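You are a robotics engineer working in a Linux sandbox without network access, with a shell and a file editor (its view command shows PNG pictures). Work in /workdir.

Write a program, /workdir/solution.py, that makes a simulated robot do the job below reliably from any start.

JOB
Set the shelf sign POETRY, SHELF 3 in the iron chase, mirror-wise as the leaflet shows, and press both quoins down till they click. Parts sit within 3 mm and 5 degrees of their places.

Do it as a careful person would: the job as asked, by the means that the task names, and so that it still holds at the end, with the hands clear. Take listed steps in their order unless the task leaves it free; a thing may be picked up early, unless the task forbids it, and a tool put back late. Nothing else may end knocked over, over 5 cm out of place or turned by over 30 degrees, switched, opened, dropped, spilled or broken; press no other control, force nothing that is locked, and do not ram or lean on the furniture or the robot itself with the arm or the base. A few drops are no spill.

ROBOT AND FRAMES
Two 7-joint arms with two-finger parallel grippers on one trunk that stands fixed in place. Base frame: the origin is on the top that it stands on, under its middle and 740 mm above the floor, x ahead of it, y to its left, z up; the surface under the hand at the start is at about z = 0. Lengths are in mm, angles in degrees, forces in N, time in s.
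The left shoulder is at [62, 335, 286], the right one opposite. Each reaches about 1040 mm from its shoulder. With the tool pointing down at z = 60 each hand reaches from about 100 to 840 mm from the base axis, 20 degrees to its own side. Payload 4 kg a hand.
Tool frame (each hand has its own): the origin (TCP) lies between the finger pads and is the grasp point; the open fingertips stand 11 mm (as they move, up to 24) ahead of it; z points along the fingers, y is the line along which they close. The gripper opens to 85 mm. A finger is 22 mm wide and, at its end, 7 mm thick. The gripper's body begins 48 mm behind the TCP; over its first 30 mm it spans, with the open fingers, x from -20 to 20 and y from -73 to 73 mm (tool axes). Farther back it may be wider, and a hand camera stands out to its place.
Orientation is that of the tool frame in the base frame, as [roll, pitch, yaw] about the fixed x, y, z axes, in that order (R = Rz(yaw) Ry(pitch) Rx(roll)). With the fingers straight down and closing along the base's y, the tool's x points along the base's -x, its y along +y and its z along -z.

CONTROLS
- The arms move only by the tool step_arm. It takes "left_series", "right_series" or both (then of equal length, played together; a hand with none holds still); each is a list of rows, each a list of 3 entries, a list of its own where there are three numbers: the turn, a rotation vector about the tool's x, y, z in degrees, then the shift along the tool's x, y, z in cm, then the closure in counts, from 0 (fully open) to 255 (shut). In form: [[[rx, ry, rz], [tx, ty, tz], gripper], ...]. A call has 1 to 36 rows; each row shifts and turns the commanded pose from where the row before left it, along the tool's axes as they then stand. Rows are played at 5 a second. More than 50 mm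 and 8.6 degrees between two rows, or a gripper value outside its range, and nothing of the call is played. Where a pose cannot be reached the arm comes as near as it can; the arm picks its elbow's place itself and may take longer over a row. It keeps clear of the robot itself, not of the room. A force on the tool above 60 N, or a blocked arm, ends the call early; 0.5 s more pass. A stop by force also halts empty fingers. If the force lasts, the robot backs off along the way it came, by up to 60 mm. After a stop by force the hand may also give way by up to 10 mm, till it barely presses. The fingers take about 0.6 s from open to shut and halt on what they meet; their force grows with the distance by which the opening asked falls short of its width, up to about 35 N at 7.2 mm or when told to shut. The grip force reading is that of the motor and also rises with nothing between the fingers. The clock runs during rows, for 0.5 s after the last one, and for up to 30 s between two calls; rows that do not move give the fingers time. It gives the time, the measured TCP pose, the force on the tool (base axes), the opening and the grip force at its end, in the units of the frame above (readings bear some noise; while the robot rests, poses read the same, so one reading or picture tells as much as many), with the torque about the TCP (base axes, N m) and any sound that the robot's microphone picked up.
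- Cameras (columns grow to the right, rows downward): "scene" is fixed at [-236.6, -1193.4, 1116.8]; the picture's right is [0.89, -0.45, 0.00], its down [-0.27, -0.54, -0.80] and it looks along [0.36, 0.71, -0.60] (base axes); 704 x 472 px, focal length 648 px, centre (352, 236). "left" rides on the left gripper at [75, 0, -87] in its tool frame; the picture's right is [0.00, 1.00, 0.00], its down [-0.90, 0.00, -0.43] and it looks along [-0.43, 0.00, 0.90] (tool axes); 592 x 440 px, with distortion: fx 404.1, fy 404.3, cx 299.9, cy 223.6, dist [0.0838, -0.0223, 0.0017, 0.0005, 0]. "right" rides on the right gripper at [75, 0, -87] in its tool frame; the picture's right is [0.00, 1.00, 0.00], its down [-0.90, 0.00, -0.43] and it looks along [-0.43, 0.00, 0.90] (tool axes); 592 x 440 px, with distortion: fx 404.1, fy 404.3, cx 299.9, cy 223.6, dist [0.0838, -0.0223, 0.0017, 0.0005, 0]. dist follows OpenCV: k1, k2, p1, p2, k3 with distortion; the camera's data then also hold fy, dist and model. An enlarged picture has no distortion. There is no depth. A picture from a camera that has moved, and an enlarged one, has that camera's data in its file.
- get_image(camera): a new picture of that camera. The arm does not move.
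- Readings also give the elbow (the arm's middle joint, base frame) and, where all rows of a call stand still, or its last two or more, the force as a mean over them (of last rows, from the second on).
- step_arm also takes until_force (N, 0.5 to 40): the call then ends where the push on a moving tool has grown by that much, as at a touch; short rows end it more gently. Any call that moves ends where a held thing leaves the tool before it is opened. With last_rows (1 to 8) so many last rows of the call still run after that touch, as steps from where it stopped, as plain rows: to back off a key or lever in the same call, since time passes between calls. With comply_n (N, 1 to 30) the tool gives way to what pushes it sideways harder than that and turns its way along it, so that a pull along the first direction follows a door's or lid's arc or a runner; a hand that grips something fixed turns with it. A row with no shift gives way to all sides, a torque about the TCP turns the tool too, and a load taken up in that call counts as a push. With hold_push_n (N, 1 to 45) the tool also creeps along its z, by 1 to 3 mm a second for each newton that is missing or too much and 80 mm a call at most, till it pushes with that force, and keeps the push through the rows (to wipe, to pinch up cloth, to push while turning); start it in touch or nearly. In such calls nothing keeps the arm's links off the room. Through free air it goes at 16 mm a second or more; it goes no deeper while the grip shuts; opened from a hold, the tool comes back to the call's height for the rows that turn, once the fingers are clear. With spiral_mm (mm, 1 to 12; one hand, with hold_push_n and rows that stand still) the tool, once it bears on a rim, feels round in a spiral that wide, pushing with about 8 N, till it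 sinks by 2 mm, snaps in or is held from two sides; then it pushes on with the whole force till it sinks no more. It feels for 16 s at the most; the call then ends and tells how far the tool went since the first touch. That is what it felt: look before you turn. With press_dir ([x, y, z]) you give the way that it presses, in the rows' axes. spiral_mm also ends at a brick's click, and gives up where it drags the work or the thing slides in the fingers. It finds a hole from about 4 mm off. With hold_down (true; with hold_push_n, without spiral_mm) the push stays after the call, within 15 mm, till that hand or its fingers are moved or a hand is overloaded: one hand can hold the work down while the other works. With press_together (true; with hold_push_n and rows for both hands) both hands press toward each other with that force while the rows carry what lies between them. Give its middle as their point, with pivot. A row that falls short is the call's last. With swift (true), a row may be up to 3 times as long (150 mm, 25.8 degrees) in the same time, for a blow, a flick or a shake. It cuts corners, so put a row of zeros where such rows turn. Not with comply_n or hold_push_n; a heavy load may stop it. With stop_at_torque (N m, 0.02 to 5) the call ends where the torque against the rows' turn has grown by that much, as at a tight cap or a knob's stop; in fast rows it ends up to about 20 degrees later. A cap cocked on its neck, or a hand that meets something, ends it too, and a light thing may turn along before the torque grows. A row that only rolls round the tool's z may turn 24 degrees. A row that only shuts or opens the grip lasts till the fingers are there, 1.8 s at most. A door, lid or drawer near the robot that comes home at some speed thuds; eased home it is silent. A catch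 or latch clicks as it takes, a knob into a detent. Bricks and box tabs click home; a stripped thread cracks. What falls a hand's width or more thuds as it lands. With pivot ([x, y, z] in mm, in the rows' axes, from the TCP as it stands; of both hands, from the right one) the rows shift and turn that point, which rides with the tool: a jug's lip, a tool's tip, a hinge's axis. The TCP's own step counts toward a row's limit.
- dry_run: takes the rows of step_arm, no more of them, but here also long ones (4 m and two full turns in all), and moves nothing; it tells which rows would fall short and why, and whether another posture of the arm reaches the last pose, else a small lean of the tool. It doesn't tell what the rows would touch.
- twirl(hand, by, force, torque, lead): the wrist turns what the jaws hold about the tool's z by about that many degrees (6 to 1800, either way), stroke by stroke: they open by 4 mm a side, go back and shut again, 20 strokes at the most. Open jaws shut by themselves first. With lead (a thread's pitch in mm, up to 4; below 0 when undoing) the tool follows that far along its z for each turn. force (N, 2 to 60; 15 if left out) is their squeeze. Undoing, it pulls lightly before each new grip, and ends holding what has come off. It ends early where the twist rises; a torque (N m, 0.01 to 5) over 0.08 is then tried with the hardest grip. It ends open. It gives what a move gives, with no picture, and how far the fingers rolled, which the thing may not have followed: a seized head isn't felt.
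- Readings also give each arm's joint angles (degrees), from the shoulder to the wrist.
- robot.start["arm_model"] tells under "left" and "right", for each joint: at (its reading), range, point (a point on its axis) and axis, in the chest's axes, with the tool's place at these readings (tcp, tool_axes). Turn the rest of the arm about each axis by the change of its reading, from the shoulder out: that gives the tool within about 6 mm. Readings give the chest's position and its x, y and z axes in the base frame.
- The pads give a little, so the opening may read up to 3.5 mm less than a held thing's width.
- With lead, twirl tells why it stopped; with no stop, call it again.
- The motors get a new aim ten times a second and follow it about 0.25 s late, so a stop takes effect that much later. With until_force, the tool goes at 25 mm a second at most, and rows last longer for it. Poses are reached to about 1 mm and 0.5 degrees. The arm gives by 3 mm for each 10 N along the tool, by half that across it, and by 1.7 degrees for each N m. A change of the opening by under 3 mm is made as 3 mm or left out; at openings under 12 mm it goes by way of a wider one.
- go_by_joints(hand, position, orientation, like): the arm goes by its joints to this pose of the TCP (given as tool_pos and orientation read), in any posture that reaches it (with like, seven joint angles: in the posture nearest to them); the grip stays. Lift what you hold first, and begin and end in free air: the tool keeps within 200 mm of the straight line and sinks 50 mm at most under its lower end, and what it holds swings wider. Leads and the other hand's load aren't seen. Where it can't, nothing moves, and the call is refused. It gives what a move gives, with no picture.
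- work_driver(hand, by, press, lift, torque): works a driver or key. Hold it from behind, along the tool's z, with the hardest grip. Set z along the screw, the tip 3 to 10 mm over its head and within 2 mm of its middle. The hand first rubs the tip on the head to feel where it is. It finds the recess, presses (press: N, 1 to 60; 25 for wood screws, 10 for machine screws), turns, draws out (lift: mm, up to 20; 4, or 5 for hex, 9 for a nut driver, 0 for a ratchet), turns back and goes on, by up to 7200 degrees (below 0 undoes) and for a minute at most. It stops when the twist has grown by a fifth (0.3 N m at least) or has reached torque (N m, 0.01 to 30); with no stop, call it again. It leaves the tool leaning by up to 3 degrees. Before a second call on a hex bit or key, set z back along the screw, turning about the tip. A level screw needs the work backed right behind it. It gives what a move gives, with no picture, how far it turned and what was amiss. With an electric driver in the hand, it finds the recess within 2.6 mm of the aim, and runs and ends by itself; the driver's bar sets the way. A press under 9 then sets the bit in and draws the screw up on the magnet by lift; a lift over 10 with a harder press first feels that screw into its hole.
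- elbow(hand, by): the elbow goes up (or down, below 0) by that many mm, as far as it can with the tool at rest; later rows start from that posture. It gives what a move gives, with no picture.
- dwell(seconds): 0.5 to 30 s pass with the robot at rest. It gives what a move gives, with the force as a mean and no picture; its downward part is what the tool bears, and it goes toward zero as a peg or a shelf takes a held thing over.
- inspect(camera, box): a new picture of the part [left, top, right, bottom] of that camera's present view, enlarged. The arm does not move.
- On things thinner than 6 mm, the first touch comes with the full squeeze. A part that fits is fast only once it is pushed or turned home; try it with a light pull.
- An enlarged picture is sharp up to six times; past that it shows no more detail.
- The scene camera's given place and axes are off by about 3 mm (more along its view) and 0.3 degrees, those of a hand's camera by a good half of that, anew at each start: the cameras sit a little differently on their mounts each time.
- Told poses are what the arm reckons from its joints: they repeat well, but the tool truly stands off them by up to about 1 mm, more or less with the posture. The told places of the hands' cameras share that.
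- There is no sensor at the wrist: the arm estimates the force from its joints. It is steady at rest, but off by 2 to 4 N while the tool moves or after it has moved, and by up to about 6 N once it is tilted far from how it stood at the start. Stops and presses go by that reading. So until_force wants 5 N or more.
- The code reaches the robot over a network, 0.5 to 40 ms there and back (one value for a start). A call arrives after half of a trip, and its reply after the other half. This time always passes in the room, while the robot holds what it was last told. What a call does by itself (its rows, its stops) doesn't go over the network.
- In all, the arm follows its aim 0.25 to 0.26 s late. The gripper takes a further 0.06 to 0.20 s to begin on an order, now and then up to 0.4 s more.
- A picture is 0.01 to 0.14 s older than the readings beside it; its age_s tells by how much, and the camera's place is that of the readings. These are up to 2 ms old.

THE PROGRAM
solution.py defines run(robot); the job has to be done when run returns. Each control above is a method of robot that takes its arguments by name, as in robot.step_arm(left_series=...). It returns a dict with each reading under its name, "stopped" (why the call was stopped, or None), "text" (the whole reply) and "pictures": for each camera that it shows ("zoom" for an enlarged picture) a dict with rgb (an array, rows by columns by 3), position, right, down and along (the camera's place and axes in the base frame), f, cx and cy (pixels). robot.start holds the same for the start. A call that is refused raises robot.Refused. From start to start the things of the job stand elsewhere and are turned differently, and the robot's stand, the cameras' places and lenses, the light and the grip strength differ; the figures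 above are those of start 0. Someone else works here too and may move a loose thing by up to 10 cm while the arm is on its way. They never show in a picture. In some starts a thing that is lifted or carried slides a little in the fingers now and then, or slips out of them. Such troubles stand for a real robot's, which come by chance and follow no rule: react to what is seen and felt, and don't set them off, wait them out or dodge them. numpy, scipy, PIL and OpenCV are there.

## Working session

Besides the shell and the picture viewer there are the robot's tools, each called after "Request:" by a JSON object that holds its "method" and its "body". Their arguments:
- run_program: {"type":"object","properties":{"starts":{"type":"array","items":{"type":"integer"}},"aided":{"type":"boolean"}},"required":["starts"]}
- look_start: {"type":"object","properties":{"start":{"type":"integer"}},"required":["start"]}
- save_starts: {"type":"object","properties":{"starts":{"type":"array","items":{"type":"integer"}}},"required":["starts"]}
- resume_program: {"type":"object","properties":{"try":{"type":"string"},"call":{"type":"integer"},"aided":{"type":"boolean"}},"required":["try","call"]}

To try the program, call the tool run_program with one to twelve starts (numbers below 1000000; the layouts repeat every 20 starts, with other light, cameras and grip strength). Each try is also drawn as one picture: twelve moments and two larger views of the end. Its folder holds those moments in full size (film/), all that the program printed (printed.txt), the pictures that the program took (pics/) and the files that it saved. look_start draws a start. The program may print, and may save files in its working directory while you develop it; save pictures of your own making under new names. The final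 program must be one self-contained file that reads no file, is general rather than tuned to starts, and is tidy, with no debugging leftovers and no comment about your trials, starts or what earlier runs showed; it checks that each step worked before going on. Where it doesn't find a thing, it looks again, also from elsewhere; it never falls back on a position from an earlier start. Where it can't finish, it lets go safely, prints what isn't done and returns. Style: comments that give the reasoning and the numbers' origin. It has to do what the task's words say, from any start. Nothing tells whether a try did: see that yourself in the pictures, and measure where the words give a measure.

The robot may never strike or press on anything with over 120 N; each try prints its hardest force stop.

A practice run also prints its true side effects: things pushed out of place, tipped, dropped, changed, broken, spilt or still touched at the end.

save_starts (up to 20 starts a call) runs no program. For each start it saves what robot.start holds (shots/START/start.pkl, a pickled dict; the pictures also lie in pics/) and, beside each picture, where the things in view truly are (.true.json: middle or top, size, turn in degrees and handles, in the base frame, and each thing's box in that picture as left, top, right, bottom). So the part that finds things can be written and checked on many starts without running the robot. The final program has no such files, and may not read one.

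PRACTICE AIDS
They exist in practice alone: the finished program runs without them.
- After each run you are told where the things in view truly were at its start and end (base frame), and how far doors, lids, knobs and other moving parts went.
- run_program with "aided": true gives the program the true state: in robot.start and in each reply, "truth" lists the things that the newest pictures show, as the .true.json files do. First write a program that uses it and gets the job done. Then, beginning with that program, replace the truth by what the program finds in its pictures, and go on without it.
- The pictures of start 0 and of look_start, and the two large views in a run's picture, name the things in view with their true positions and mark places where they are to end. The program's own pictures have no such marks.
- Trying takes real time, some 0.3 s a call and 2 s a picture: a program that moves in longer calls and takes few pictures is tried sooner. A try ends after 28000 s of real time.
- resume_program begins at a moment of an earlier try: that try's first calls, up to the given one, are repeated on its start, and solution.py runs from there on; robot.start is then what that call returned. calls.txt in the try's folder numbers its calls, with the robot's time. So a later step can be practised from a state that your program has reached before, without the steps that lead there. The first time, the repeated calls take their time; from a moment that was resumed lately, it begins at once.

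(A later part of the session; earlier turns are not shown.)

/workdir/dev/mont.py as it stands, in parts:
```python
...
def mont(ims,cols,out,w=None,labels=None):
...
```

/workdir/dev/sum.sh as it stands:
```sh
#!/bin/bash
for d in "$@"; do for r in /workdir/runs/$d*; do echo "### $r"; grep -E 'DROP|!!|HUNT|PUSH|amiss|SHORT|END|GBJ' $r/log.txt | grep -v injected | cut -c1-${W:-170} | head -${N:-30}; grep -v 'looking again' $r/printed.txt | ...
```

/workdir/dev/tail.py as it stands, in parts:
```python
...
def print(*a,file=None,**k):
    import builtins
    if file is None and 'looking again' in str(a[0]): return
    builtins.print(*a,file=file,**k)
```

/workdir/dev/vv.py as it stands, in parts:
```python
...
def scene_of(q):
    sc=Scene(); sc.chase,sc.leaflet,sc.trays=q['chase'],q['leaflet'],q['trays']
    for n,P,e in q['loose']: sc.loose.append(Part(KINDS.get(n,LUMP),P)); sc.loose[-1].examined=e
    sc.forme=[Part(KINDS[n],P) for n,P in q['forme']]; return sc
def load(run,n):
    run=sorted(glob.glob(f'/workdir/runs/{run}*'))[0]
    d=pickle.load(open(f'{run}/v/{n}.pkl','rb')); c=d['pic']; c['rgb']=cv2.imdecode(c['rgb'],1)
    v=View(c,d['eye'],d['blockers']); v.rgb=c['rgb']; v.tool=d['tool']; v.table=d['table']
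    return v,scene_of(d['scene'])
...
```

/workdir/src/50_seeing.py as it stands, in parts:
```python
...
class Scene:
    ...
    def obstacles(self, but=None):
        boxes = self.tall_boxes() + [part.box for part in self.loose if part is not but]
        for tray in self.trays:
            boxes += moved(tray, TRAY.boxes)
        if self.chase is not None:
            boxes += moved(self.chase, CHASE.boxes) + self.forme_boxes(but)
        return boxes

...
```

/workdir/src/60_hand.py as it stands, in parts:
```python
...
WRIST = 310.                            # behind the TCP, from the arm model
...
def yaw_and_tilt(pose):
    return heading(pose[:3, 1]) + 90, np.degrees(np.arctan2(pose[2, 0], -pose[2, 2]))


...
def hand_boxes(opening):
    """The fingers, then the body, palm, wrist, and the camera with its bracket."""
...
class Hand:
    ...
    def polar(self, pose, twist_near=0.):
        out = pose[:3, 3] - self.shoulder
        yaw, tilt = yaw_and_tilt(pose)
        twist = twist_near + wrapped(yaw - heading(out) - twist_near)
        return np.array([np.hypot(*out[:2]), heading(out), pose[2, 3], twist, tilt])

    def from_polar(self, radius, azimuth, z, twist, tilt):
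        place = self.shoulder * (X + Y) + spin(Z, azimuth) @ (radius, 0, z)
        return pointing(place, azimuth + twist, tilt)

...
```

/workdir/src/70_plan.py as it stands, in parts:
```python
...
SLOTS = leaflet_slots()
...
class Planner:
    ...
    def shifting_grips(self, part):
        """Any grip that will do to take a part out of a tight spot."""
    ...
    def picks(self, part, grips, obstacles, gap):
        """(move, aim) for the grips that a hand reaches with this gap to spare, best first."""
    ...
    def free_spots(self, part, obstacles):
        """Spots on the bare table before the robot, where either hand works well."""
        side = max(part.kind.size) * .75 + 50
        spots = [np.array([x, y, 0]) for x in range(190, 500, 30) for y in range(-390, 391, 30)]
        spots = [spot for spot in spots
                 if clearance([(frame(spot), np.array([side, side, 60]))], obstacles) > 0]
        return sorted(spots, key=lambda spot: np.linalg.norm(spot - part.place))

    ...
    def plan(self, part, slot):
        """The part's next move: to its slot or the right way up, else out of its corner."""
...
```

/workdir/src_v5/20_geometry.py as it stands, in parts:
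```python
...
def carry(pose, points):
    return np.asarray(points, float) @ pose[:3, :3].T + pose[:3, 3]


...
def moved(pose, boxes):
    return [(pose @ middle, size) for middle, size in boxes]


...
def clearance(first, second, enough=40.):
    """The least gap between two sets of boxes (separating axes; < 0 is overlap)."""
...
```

Request:
{"method": "run_program", "body": {"starts": [53,54,55,56,57,58]}}

```text
start 53: the program ran to its end; ended at 347 s after 260 calls; force stops 0; side effects: none; picture: runs/028_start53/film.png
truly, at the start (base frame, mm): iron chase middle [368.0, 42.0, 8.0], turned -89.0 degrees; narrow quad middle [641.0, 251.0, 9.0], turned -152.0 degrees; letter p block middle [385.0, -266.0, 18.0], turned 14.0 degrees; letter o block middle [251.0, -282.0, 12.0], turned -75.0 degrees; letter e block middle [507.0, 148.0, 12.0], turned -127.0 degrees; letter t block middle [199.0, -64.0, 12.0], turned 12.0 degrees; letter r block middle [450.0, -214.0, 18.0], turned -60.0 degrees; letter y block middle [311.0, -390.0, 12.0], turned 164.0 degrees; narrow quad middle [576.0, -341.0, 9.0], turned 127.0 degrees; long reglet middle [490.0, 28.0, 9.0], turned -88.0 degrees; letter s block middle [312.0, -238.0, 12.0], turned -132.0 degrees; letter h block middle [214.0, 18.0, 12.0], turned -80.0 degrees; letter e block middle [555.0, 341.0, 12.0], turned -178.0 degrees; letter l block middle [232.0, 224.0, 12.0], turned -34.0 degrees; letter f block middle [529.0, 209.0, 12.0], turned -118.0 degrees; word space block middle [296.0, 248.0, 9.0], turned -168.0 degrees
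truly, at the end (base frame, mm): iron chase middle [368.0, 41.0, 8.0], turned -89.0 degrees; narrow quad middle [380.0, 117.0, 10.0], turned -16.0 degrees; letter p block middle [408.0, -30.0, 16.0], turned -89.0 degrees; letter o block middle [408.0, -7.0, 16.0], turned -89.0 degrees; letter e block middle [407.0, 15.0, 16.0], turned -89.0 degrees; letter t block middle [407.0, 36.0, 16.0], turned -89.0 degrees; letter r block middle [407.0, 59.0, 16.0], turned -89.0 degrees; letter y block middle [407.0, 82.0, 16.0], turned -90.0 degrees; narrow quad middle [408.0, -47.0, 13.0], turned -89.0 degrees; long reglet middle [490.0, 28.0, 9.0], turned -88.0 degrees; letter s block middle [312.0, -238.0, 12.0], turned -132.0 degrees; letter h block middle [214.0, 18.0, 12.0], turned -80.0 degrees; letter e block middle [555.0, 341.0, 12.0], turned -178.0 degrees; letter l block middle [232.0, 224.0, 12.0], turned -34.0 degrees; letter f block middle [529.0, 209.0, 12.0], turned -118.0 degrees; word space block middle [296.0, 248.0, 9.0], turned -168.0 degrees
Stopping: no hand can get at the quad.
Not done: the quad is not set.
Not done: the long reglet is not set.
Not done: the S is not set.
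Not done: the H is not set.
Not done: the E is not set.
Not done: the L is not set.
Not done: the F is not set.
Not done: the word space is not set.
Not done: the 3 is not set.
Not done: the long reglet is not set.
Not done: the short reglet is not set.
Not done: the blue quoin is not set.
Not done: the red quoin is not set.

start 54: the program ran to its end; ended at 853 s after 631 calls; force stops 0; side effects: none; picture: runs/028_start54/film.png
truly, at the start (base frame, mm): iron chase middle [330.0, 78.0, 8.0], turned -91.0 degrees; narrow quad middle [493.0, 180.0, 9.0], turned -90.0 degrees; letter p block middle [503.0, -298.0, 12.0], turned 123.0 degrees; letter o block middle [138.0, -103.0, 12.0], turned -90.0 degrees; letter e block middle [83.0, 136.0, 12.0], turned 34.0 degrees; letter t block middle [84.0, 51.0, 12.0], turned 28.0 degrees; letter r block middle [239.0, -179.0, 12.0], turned 112.0 degrees; letter y block middle [413.0, -95.0, 18.0], turned 103.0 degrees; narrow quad middle [201.0, -91.0, 9.0], turned 107.0 degrees; long reglet middle [431.0, 112.0, 9.0], turned -89.0 degrees; letter s block middle [487.0, -111.0, 12.0], turned 76.0 degrees; letter h block middle [549.0, 394.0, 12.0], turned -136.0 degrees; letter e block middle [268.0, 237.0, 12.0], turned 10.0 degrees; letter f block middle [268.0, 319.0, 12.0], turned 167.0 degrees; word space block middle [193.0, 332.0, 9.0], turned 1.0 degrees; figure three block middle [367.0, -279.0, 18.0], turned -137.0 degrees
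truly, at the end (base frame, mm): iron chase middle [330.0, 78.0, 8.0], turned -91.0 degrees; narrow quad middle [370.0, 136.0, 13.0], turned 89.0 degrees; letter p block middle [368.0, 5.0, 16.0], turned -91.0 degrees; letter o block middle [368.0, 28.0, 16.0], turned -91.0 degrees; letter e block middle [320.0, 41.0, 16.0], turned -91.0 degrees; letter t block middle [369.0, 71.0, 16.0], turned -91.0 degrees; letter r block middle [369.0, 94.0, 16.0], turned -91.0 degrees; letter y block middle [370.0, 118.0, 16.0], turned -91.0 degrees; narrow quad middle [367.0, -12.0, 13.0], turned 89.0 degrees; long reglet middle [345.0, 62.0, 13.0], turned -91.0 degrees; letter s block middle [319.0, -5.0, 16.0], turned -91.0 degrees; letter h block middle [320.0, 19.0, 16.0], turned -91.0 degrees; letter e block middle [369.0, 51.0, 16.0], turned -91.0 degrees; letter l block middle [320.0, 60.0, 16.0], turned -91.0 degrees; letter f block middle [320.0, 79.0, 16.0], turned -91.0 degrees; word space block middle [321.0, 105.0, 13.0], turned 89.0 degrees
Stopping: no hand can get at the long reglet.
Not done: the long reglet is not set.
Not done: the short reglet is not set.
Not done: the blue quoin is not set.
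Not done: the red quoin is not set.

start 55: the program ran to its end; ended at 1434 s after 1046 calls; force stops 0; side effects: none; picture: runs/028_start55/film.png
truly, at the start (base frame, mm): iron chase middle [366.0, -74.0, 8.0], turned -86.0 degrees; narrow quad middle [421.0, 177.0, 15.0], turned -92.0 degrees; letter p block middle [425.0, -512.0, 12.0], turned -34.0 degrees; letter o block middle [515.0, -190.0, 12.0], turned 96.0 degrees; letter e block middle [159.0, 144.0, 12.0], turned -67.0 degrees; letter t block middle [243.0, 2.0, 12.0], turned -24.0 degrees; letter r block middle [457.0, -326.0, 18.0], turned 105.0 degrees; letter y block middle [231.0, -240.0, 12.0], turned -8.0 degrees; narrow quad middle [412.0, -359.0, 15.0], turned -161.0 degrees; long reglet middle [480.0, -70.0, 9.0], turned -89.0 degrees; letter s block middle [531.0, -274.0, 12.0], turned -161.0 degrees; letter h block middle [486.0, 80.0, 12.0], turned -1.0 degrees; letter e block middle [151.0, -83.0, 12.0], turned 108.0 degrees; letter l block middle [569.0, 177.0, 12.0], turned -135.0 degrees; letter f block middle [238.0, -55.0, 12.0], turned -128.0 degrees; word space block middle [241.0, -139.0, 9.0], turned -18.0 degrees
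truly, at the end (base frame, mm): iron chase middle [367.0, -74.0, 8.0], turned -86.0 degrees; narrow quad middle [412.0, -160.0, 13.0], turned 94.0 degrees; letter p block middle [410.0, -143.0, 16.0], turned -86.0 degrees; letter o block middle [409.0, -120.0, 16.0], turned 94.0 degrees; letter e block middle [407.0, -97.0, 16.0], turned -86.0 degrees; letter t block middle [406.0, -77.0, 16.0], turned -86.0 degrees; letter r block middle [404.0, -54.0, 16.0], turned -86.0 degrees; letter y block middle [402.0, -31.0, 16.0], turned -86.0 degrees; narrow quad middle [401.0, -13.0, 13.0], turned -86.0 degrees; long reglet middle [382.0, -88.0, 13.0], turned -86.0 degrees; letter s block middle [363.0, -158.0, 16.0], turned -86.0 degrees; letter h block middle [362.0, -134.0, 16.0], turned -86.0 degrees; letter e block middle [360.0, -111.0, 16.0], turned -86.0 degrees; letter l block middle [359.0, -92.0, 16.0], turned -86.0 degrees; letter f block middle [357.0, -74.0, 16.0], turned -86.0 degrees; word space block middle [355.0, -48.0, 13.0], turned -86.0 degrees

start 56: the program ran to its end; ended at 369 s after 230 calls; force stops 0; side effects: none; picture: runs/028_start56/film.png
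truly, at the start (base frame, mm): iron chase middle [365.0, 80.0, 8.0], turned -90.0 degrees; narrow quad middle [315.0, 316.0, 9.0], turned 167.0 degrees; letter p block middle [529.0, 170.0, 12.0], turned -19.0 degrees; letter o block middle [476.0, -263.0, 18.0], turned 175.0 degrees; letter e block middle [254.0, 378.0, 12.0], turned 162.0 degrees; letter t block middle [246.0, 85.0, 12.0], turned 140.0 degrees; letter r block middle [301.0, -238.0, 12.0], turned 95.0 degrees; letter y block middle [578.0, -270.0, 12.0], turned -76.0 degrees; narrow quad middle [304.0, -350.0, 9.0], turned -14.0 degrees; long reglet middle [471.0, 108.0, 9.0], turned -93.0 degrees; letter s block middle [543.0, -181.0, 12.0], turned -20.0 degrees; letter h block middle [324.0, 555.0, 12.0], turned -9.0 degrees; letter e block middle [222.0, 436.0, 12.0], turned 0.0 degrees; letter l block middle [208.0, 183.0, 12.0], turned 153.0 degrees; letter f block middle [307.0, 246.0, 12.0], turned 64.0 degrees; word space block middle [159.0, 339.0, 9.0], turned 93.0 degrees
truly, at the end (base frame, mm): iron chase middle [365.0, 80.0, 8.0], turned -90.0 degrees; narrow quad middle [404.0, -8.0, 13.0], turned 90.0 degrees; letter p block middle [190.0, -121.0, 11.0], turned -61.0 degrees; letter o block middle [476.0, -263.0, 18.0], turned 175.0 degrees; letter e block middle [254.0, 378.0, 12.0], turned 162.0 degrees; letter t block middle [246.0, 85.0, 12.0], turned 140.0 degrees; letter r block middle [301.0, -238.0, 12.0], turned 95.0 degrees; letter y block middle [578.0, -270.0, 12.0], turned -76.0 degrees; narrow quad middle [304.0, -350.0, 9.0], turned -14.0 degrees; long reglet middle [471.0, 108.0, 9.0], turned -93.0 degrees; letter s block middle [543.0, -181.0, 12.0], turned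 -20.0 degrees; letter h block middle [324.0, 555.0, 12.0], turned -9.0 degrees; letter e block middle [222.0, 436.0, 12.0], turned 0.0 degrees; letter l block middle [208.0, 183.0, 12.0], turned 153.0 degrees; letter f block middle [307.0, 246.0, 12.0], turned 64.0 degrees; word space block middle [159.0, 339.0, 9.0], turned 93.0 degrees
Stopping: the P is nowhere to be seen.
Not done: the P is not set.
Not done: the O is not set.
Not done: the E is not set.
Not done: the T is not set.
Not done: the R is not set.
Not done: the Y is not set.
Not done: the quad is not set.
Not done: the long reglet is not set.
Not done: the S is not set.
Not done: the H is not set.
Not done: the E is not set.
Not done: the L is not set.
Not done: the F is not set.
Not done: the word space is not set.
Not done: the 3 is not set.
Not done: the long reglet is not set.
Not done: the short reglet is not set.
Not done: the blue quoin is not set.
Not done: the red quoin is not set.

start 57: the program ran to its end; ended at 246 s after 179 calls; force stops 0; side effects: none; picture: runs/028_start57/film.png
truly, at the start (base frame, mm): iron chase middle [315.0, -20.0, 8.0], turned -90.0 degrees; narrow quad middle [263.0, 270.0, 9.0], turned -43.0 degrees; letter p block middle [306.0, -501.0, 12.0], turned 33.0 degrees; letter o block middle [245.0, -435.0, 12.0], turned -26.0 degrees; letter e block middle [181.0, 22.0, 12.0], turned -32.0 degrees; letter t block middle [209.0, -69.0, 12.0], turned 63.0 degrees; letter r block middle [244.0, -359.0, 12.0], turned 74.0 degrees; letter y block middle [396.0, -389.0, 18.0], turned 97.0 degrees; narrow quad middle [216.0, -288.0, 9.0], turned -35.0 degrees; long reglet middle [424.0, 8.0, 9.0], turned -83.0 degrees; letter s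 block middle [151.0, -181.0, 12.0], turned 106.0 degrees; letter h block middle [189.0, 352.0, 12.0], turned 148.0 degrees; letter e block middle [225.0, 186.0, 12.0], turned -49.0 degrees; letter l block middle [343.0, 117.0, 12.0], turned -76.0 degrees; letter f block middle [470.0, 119.0, 12.0], turned 32.0 degrees; word space block middle [161.0, 274.0, 9.0], turned -32.0 degrees
truly, at the end (base frame, mm): iron chase middle [315.0, -20.0, 8.0], turned -90.0 degrees; letter o block middle [251.0, 271.0, 12.0], turned -16.0 degrees; letter e block middle [181.0, 22.0, 12.0], turned -32.0 degrees; letter t block middle [209.0, -69.0, 12.0], turned 63.0 degrees; letter r block middle [244.0, -359.0, 12.0], turned 74.0 degrees; letter y block middle [396.0, -389.0, 18.0], turned 97.0 degrees; long reglet middle [424.0, 8.0, 9.0], turned -83.0 degrees; letter s block middle [151.0, -181.0, 12.0], turned 106.0 degrees; letter h block middle [189.0, 352.0, 12.0], turned 148.0 degrees; letter e block middle [225.0, 186.0, 12.0], turned -49.0 degrees; letter f block middle [470.0, 119.0, 12.0], turned 32.0 degrees; word space block middle [161.0, 274.0, 9.0], turned -32.0 degrees; figure three block middle [430.0, -115.0, 12.0], turned 71.0 degrees; long reglet middle [480.0, -20.0, 9.0], turned -91.0 degrees; red spring quoin middle [131.0, -53.0, 7.0], turned 129.0 degrees; blue spring quoin middle [204.0, 102.0, 7.0], turned -19.0 degrees
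Stopping: there is no headway.
The right hand is not parked: no clear way for the right hand.
Not done: the O is not set.
Not done: the E is not set.
Not done: the T is not set.
Not done: the R is not set.
Not done: the Y is not set.
Not done: the quad is not set.
Not done: the long reglet is not set.
Not done: the S is not set.
Not done: the H is not set.
Not done: the E is not set.
Not done: the L is not set.
Not done: the F is not set.
Not done: the word space is not set.
Not done: the 3 is not set.
Not done: the long reglet is not set.
Not done: the short reglet is not set.
Not done: the blue quoin is not set.
Not done: the red quoin is not set.

start 58: the program ran to its end; ended at 337 s after 237 calls; force stops 0; side effects: none; picture: runs/028_start58/film.png
truly, at the start (base frame, mm): iron chase middle [317.0, -30.0, 8.0], turned -93.0 degrees; narrow quad middle [197.0, 409.0, 9.0], turned -149.0 degrees; letter p block middle [494.0, -332.0, 12.0], turned 40.0 degrees; letter o block middle [134.0, -129.0, 12.0], turned -136.0 degrees; letter e block middle [596.0, 241.0, 12.0], turned -168.0 degrees; letter t block middle [193.0, -249.0, 12.0], turned -96.0 degrees; letter r block middle [277.0, -220.0, 12.0], turned 30.0 degrees; letter y block middle [367.0, -484.0, 12.0], turned 86.0 degrees; narrow quad middle [203.0, -75.0, 9.0], turned 68.0 degrees; long reglet middle [431.0, -42.0, 9.0], turned 89.0 degrees; letter s block middle [51.0, -211.0, 12.0], turned 78.0 degrees; letter h block middle [177.0, 132.0, 12.0], turned 116.0 degrees; letter e block middle [344.0, 323.0, 18.0], turned 64.0 degrees; letter l block middle [183.0, 236.0, 12.0], turned -13.0 degrees; letter f block middle [146.0, 298.0, 12.0], turned 104.0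 degrees; word space block middle [86.0, 63.0, 9.0], turned -72.0 degrees
truly, at the end (base frame, mm): iron chase middle [317.0, -30.0, 8.0], turned -93.0 degrees; narrow quad middle [358.0, 27.0, 13.0], turned -94.0 degrees; letter p block middle [352.0, -104.0, 16.0], turned -93.0 degrees; letter o block middle [353.0, -81.0, 16.0], turned -93.0 degrees; letter e block middle [596.0, 241.0, 12.0], turned -168.0 degrees; letter t block middle [355.0, -38.0, 16.0], turned -93.0 degrees; letter r block middle [356.0, -15.0, 16.0], turned -93.0 degrees; letter y block middle [357.0, 8.0, 16.0], turned -93.0 degrees; narrow quad middle [351.0, -121.0, 13.0], turned 87.0 degrees; long reglet middle [453.0, -47.0, 9.0], turned 80.0 degrees; letter s block middle [51.0, -211.0, 12.0], turned 78.0 degrees; letter h block middle [177.0, 132.0, 12.0], turned 116.0 degrees; letter e block middle [354.0, -59.0, 16.0], turned -93.0 degrees; letter l block middle [183.0, 236.0, 12.0], turned -13.0 degrees; letter f block middle [146.0, 298.0, 12.0], turned 104.0 degrees; word space block middle [86.0, 63.0, 9.0], turned -72.0 degrees
solution.py:850: RuntimeWarning: invalid value encountered in cast
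  index = np.clip(np.int32(points - self.grid[0, 0] + .5), 0, len(self.grid) - 1)
Stopping: no hand can get at the long reglet.
Not done: the long reglet is not set.
Not done: the S is not set.
Not done: the H is not set.
Not done: the E is not set.
Not done: the L is not set.
Not done: the F is not set.
Not done: the word space is not set.
Not done: the 3 is not set.
Not done: the long reglet is not set.
Not done: the short reglet is not set.
Not done: the blue quoin is not set.
Not done: the red quoin is not set.
```

```bash
cd /workdir && N=16 W=150 dev/sum.sh 028 | grep -v "Not done"
```

```text
### /workdir/runs/028_start53
 DROP #124 T (4.1 38.7 62.7)
 HUNT #125 v28-32 T (406.8 37.4 0.0) -> (373.8 80.4 15.1)h108.4up(0.6 -0.8 0.0) 0.76(0.0 0.0)0.2
 DROP #242 quad (-66.7 29.7 131.3)
 HUNT #243 v51-55 quad (398.3 108.7 0.0) -> (379.7 116.9 10.0)h-112.7up(0.3 0.9 -0.0) 0.86(0.0 0.0)0.7
  !! bring_on #258 v55 Stuck no hand can get at the quad
== END call 258 t 331.4 real 334 locked 0
Stopping: no hand can get at the quad.
### /workdir/runs/028_start54
 DROP #105 O (72.9 15.7 62.9)
 HUNT #106 v22-26 O (344.3 5.0 0.0) -> (312.5 -21.6 27.0)h-90.2 0.76(0.0 0.0)0.8
 DROP #195 T (-2.9 -5.4 62.4)
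 HUNT #196 v39-43 T (323.3 81.3 0.0) -> (267.3 86.2 27.5)h-51.3 0.74(0.0 0.0)0.5
 DROP #264 R (-17.5 38.7 61.3)
 HUNT #265 v52-56 R (368.7 95.3 0.0) -> (361.2 120.0 15.5)h97.8up(-0.0 -0.0 -1.0) 0.84(0.0 0.0)0.8
 HUNT #297 v59-63 R (220.2 -29.8 0.0) -> (219.6 -29.6 17.0)h113.6up(0.9 0.4 0.0) 0.70(0.0 0.0)1.3
 PUSH #415 long reglet (0.1 16.1)
 DROP #611 long reglet (14.4 -33.9 65.8)
 HUNT #612 v117-121 long reglet (296.9 63.4 0.0) -> (342.5 90.5 31.2)h89.1up(0.8 -0.0 -0.6) 0.68(0.0 0.0)0.8
  !! bring_on #629 v121 Stuck no hand can get at the long reglet
== END call 629 t 836.6 real 790 locked 0
Stopping: no hand can get at the long reglet.
### /workdir/runs/028_start55
 DROP #59 P (72.7 39.0 61.2)
 HUNT #60 v16-20 P (410.9 -144.1 0.0) -> (400.1 -105.8 15.5)h-28.4up(-0.0 0.0 -1.0) 0.80(0.0 0.0)0.7
 HUNT #93 v23-27 P (250.2 -299.6 0.0) -> (250.1 -299.5 10.8)h-62.4up(-0.2 1.0 0.0) 0.67(0.0 0.0)0.2
 DROP #140 P (71.4 38.4 61.0)
 HUNT #141 v31-35 P (409.3 -141.4 0.0) -> (387.3 -125.1 14.8)h-87.5up(-0.8 0.6 0.0) 0.74(0.0 0.0)0.8
 DROP #189 P (71.5 38.7 64.1)
 HUNT #190 v40-44 P (409.2 -141.3 0.0) -> (396.4 -131.3 14.8)h-47.8up(-0.2 1.0 0.0) 0.76(0.0 0.0)0.6
 HUNT #224 v47-51 P (249.3 -299.7 0.0) -> (248.4 -299.5 10.9)h137.5up(-0.3 1.0 -0.0) 0.68(0.0 0.0)0.7
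 DROP #405 quad (-58.9 39.2 58.5)
 HUNT #406 v79-83 quad (401.1 -12.6 0.0) -> (425.6 -52.7 31.2)h91.1up(0.6 0.0 0.8) 0.74(0.0 0.0)0.7
 PUSH #484 long reglet (-0.0 16.2)
 DROP #504 S (99.7 25.4 64.7)
 HUNT #505 v99-103 S (398.9 -171.1 0.0) -> (422.5 -193.3 11.5)h-78.8 0.69(0.0 0.0)0.7
 DROP #575 H (59.9 -9.7 64.9)
 HUNT #576 v112-116 H (361.0 -133.8 0.0) -> (338.0 -132.8 22.3)h116.8up(-0.5 0.3 -0.9) 0.77(0.0 0.0)0.4
 HUNT #610 v119-123 H (249.1 -210.1 0.0) -> (249.6 -211.0 11.5)h-72.6up(0.0 0.0 -1.0) 0.73(0.0 0.0)0.7
### /workdir/runs/028_start56
 DROP #59 P (71.1 38.3 63.2)
 HUNT #60 v16-20 P (403.6 9.4 0.0) -> (382.4 70.6 14.8)h-143.6up(0.8 0.6 -0.0) 0.70(0.0 0.0)0.2
 HUNT #126 v35-39 P (189.4 -121.5 17.0) -> (189.5 -121.4 10.8)h-87.9up(-0.5 0.9 -0.0) 0.66(0.0 0.0)0.5
 HUNT #169 v50-54 P (189.5 -121.6 17.0) -> (190.1 -121.2 10.8)h168.2up(-0.5 0.9 0.0) 0.67(0.0 0.0)0.4
 HUNT #213 v65-69 P (190.7 -122.6 17.0) -> (190.4 -120.9 10.8)h-56.7up(-0.5 0.9 0.0) 0.65(0.0 0.0)0.0
  !! find #228 v69 Stuck the P is nowhere to be seen
== END call 228 t 349.3 real 375 locked 0
Stopping: the P is nowhere to be seen.
### /workdir/runs/028_start57
 DROP #82 O (48.4 38.4 63.5)
 HUNT #83 v20-24 O (354.1 -68.2 0.0) -> (329.7 -10.8 16.5)h157.3up(1.0 -0.1 0.0) 0.79(0.0 0.0)0.5
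 DROP #127 O (-1.5 43.8 61.3)
 HUNT #128 v29-33 O (358.8 -19.5 0.0) -> (312.5 59.2 20.7)h-112.3up(-0.4 0.2 -0.9) 0.83(0.0 0.0)0.5
 HUNT #162 v36-40 O (250.3 269.8 0.0) -> (252.0 270.7 11.5)h163.2up(-0.0 0.0 -1.0) 0.77(0.0 0.0)0.5
  !! park #179 v40 Mishap no clear way for the right hand
  !! park #179 v40 Mishap no clear way for the right hand
  !! park #179 v40 Mishap no clear way for the right hand
  !! park #179 v40 Mishap no clear way for the right hand
  !! park #179 v40 Mishap no clear way for the right hand
  !! park #179 v40 Mishap no clear way for the right hand
  !! park #179 v40 Mishap no clear way for the right hand
  !! park #179 v40 Mishap no clear way for the right hand
  !! park #179 v40 Mishap no clear way for the right hand
  !! park #179 v40 Mishap no clear way for the right hand
  !! park #179 v40 Mishap no clear way for the right hand
Stopping: there is no headway.
The right hand is not parked: no clear way for the right hand.
### /workdir/runs/028_start58
 DROP #219 long reglet (15.3 35.2 57.0)
 HUNT #220 v46-50 long reglet (351.4 -47.9 0.0) -> (453.6 -46.3 8.5)h80.1 0.76(0.0 0.0)1.4
  !! bring_on #235 v50 Stuck no hand can get at the long reglet
== END call 235 t 322.6 real 320 locked 0
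solution.py:850: RuntimeWarning: invalid value encountered in cast
  index = np.clip(np.int32(points - self.grid[0, 0] + .5), 0, len(self.grid) - 1)
Stopping: no hand can get at the long reglet.
```

```bash
cd /workdir && grep -A8 'HUNT #162' runs/028_start57/log.txt | cut -c1-220; echo; grep -A12 'HUNT #60' runs/028_start56/log.txt | cut -c1-200; ls runs/028_start57/s | tail -3; cat > dev/t_r.py <<'EOF'
import sys; sys.path.insert(0,'/workdir/dev')
from vv import *
d=pickle.load(open('/workdir/runs/028_start57/s/179.pkl','rb')); sc=scene_of(d['scene'])
class R: start={'right_tool_pos':[0,0,0],'right_orientation':[0,0,0]}
h=Hand(R,'right'); h.aim=d['hands'][1][0]; print(h.polar(h.aim))
r,a,z,t,_=h.polar(h.aim); goal=h.from_polar(np.clip(r,330,400),a,310,np.clip(t,-130,130),0)
e=h.polar(h.aim),h.polar(goal)
for k in np.linspace(0,1,9):
    p=h.from_polar(*(e[0]+(e[1]-e[0])*k)); print(p[:3,3],np.linalg.norm(carry(p,-WRIST*Z)-h.shoulder).round(),clearance(moved(p,hand_boxes(30)),sc.obstacles()))
EOF
python3 dev/t_r.py; python3 - <<'EOF'
import sys; sys.path.insert(0,'/workdir/dev')
from vv import *
ims=[]
for r,n in (('028_start53',52),('028_start54',118),('028_start58',47),('028_start56',17)):
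    v,sc=load(r,n); ims.append(np.ascontiguousarray(v.rgb[:,:,::-1]))
mont(ims,2,'/workdir/view/a.png')
EOF
```

```text
 HUNT #162 v36-40 O (250.3 269.8 0.0) -> (252.0 270.7 11.5)h163.2up(-0.0 0.0 -1.0) 0.77(0.0 0.0)0.5
  !! park #179 v40 Mishap no clear way for the right hand
  !! park #179 v40 Mishap no clear way for the right hand
  !! park #179 v40 Mishap no clear way for the right hand
  !! park #179 v40 Mishap no clear way for the right hand
  !! park #179 v40 Mishap no clear way for the right hand
  !! park #179 v40 Mishap no clear way for the right hand
  !! park #179 v40 Mishap no clear way for the right hand
  !! park #179 v40 Mishap no clear way for the right hand

 HUNT #60 v16-20 P (403.6 9.4 0.0) -> (382.4 70.6 14.8)h-143.6up(0.8 0.6 -0.0) 0.70(0.0 0.0)0.2
 pick #82 v21 right (390.0 75.6 32.0)(38.8 -24.0) -> (198.4 -135.0 22.2)(119.2 66.0) spot op 33.8 w34.0 fit 0.60(0.1 -1.0)0.0
 REVIEW #88
   chase v22 0.78(-0.1 -0.1)0.1
   forme qu(0.4 -0.4 0.8).85
 exam v24 P (190.0 -120.3 11.5)h119.2 -> ['something(190.4 -122.1 17.0)h0.0*'] gone []
 survey v32 chase (364.1 79.3 0.0)h-89.7 trays 2 21 N(390,325) quad(303,-351) F(306,244) R(300,-237) A(458,440) H(323,554) E(253,376) T(245,83) red q(240,-68) long (471,107) O(475,-263) 3(226,23) E(22
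 exam v34 something (197.4 -118.7 17.0)h0.0 -> ['something(189.4 -121.5 17.0)h0.0*'] gone []
 HUNT #126 v35-39 P (189.4 -121.5 17.0) -> (189.5 -121.4 10.8)h-87.9up(-0.5 0.9 -0.0) 0.66(0.0 0.0)0.5
 survey v47 chase (364.2 79.1 0.0)h-89.7 trays 2 18 A(459,440) O(475,-262) long (472,108) N(390,325) long (539,-36) S(543,-180) F(307,244) R(300,-237) quad(303,-350) Y(577,-269) H(323,553) E(254,376) 
 exam v49 something (197.2 -119.5 17.0)h0.0 -> ['short reglet(123.9 -167.8 8.5)h108.0', 'something(189.5 -121.6 17.0)h0.0*'] gone []
 HUNT #169 v50-54 P (189.5 -121.6 17.0) -> (190.1 -121.2 10.8)h168.2up(-0.5 0.9 0.0) 0.67(0.0 0.0)0.4
 survey v62 chase (364.1 79.5 0.0)h-89.7 trays 2 20 F(307,245) R(300,-238) quad(303,-351) T(245,84) E(254,377) 3(225,25) E(221,435) red q(240,-68) N(390,326) L(208,181) H(323,554) A(458,441) word (159
73.pkl
83.pkl
98.pkl
[651.01  77.92 108.74  72.15   8.  ]
[198.24 301.59 108.74] 652.0 12.814297633879562
[191.67 270.91 133.89] 629.0 5.055792562698954
[185.11 240.23 159.05] 607.0 9.378985597628686
[178.54 209.55 184.21] 587.0 18.80726269261784
[171.97 178.87 209.37] 569.0 40.0
[165.41 148.19 234.53] 553.0 40.0
[158.84 117.51 259.68] 540.0 40.0
[152.28  86.82 284.84] 529.0 40.0
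[145.71  56.14 310.  ] 521.0 40.0
```

View /workdir/view/a.png

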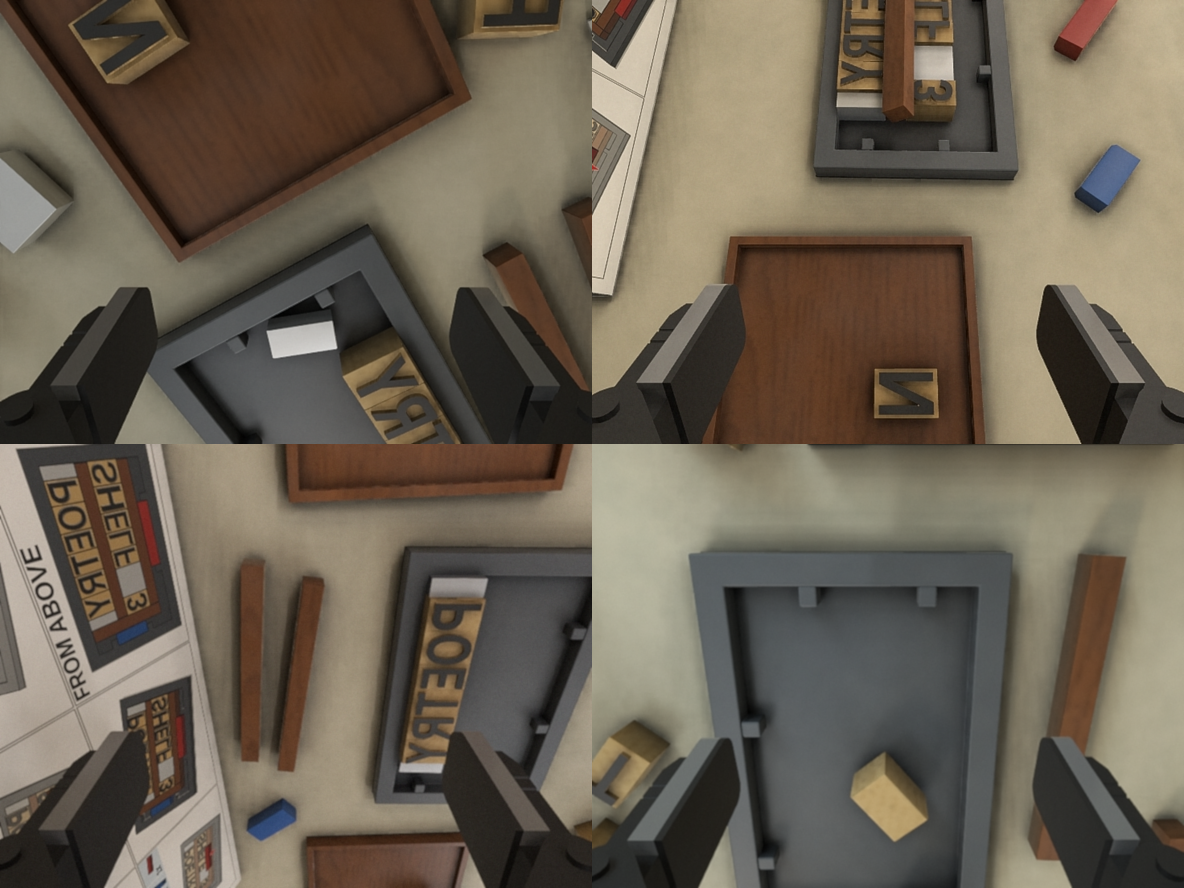

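```bash
cd /workdir && cat > dev/t_s.py <<'EOF'
import sys; sys.path.insert(0,'/workdir/dev')
from vv import *
class R:
    start={f'{h}_{k}':v for h in('left','right') for k,v in (('tool_pos',[0,0,0]),('orientation',[0,0,0]),('joint angles',[0]*7))}
    class Refused(Exception): pass
    @staticmethod
    def dry_run(**k): return {'text':'every row is in reach'}
def state(run,call=None):
    fs=sorted(glob.glob(f'/workdir/runs/{run}/s/*.pkl'),key=lambda f:int(f.split('/')[-1][:-4]))
    f=fs[-1] if call is None else f'/workdir/runs/{run}/s/{call}.pkl'
    d=pickle.load(open(f,'rb')); sc=scene_of(d['scene'])
    for p,x in zip(sc.loose,d['scene']['fallen']): p.has_fallen=x
    hands=[Hand(R,n) for n in('left','right')]
    for h,x in zip(hands,d['hands']): h.aim,h.counts,h.parked,h.eye,h.table=x
    return sc,Planner(sc,hands,lambda h:0),f
if __name__=='__main__':
  for run in sys.argv[1:]:
    sc,pl,f=state(run); p=[p for p in sc.loose if p.has_fallen][0]; obs=sc.obstacles(but=p); slot=SLOTS[len(sc.forme)]
    t=time.time(); print(f,p.kind.name,p.place,'picks',[len(list(pl.picks(p,pl.shifting_grips(p),obs,g))) for g in(3,1)],'spots',len(pl.free_spots(p,obs)),time.time()-t)
    t=time.time(); m=pl.plan(p,slot); print(m and (m.hand.name,m.pick[:3,3],yaw_and_tilt(m.pick),m.put[:3,3]),time.time()-t)
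    if hasattr(pl,'drags'): t=time.time(); print(list(itertools.islice(pl.drags(p),2)),time.time()-t)
EOF
python3 dev/t_s.py 028_start53 028_start54 028_start58
```

```text
/workdir/runs/028_start53/s/258.pkl quad [379.65 116.93  10.  ] picks [0, 0] spots 41 1.4890530109405518
None 1.5232231616973877
/workdir/runs/028_start54/s/629.pkl long reglet [342.52  90.45  31.18] picks [0, 0] spots 14 0.029632568359375
None 0.00011873245239257812
/workdir/runs/028_start58/s/235.pkl long reglet [453.59 -46.29   8.5 ] picks [107, 312] spots 0 1.931161642074585
None 1.8862876892089844
```

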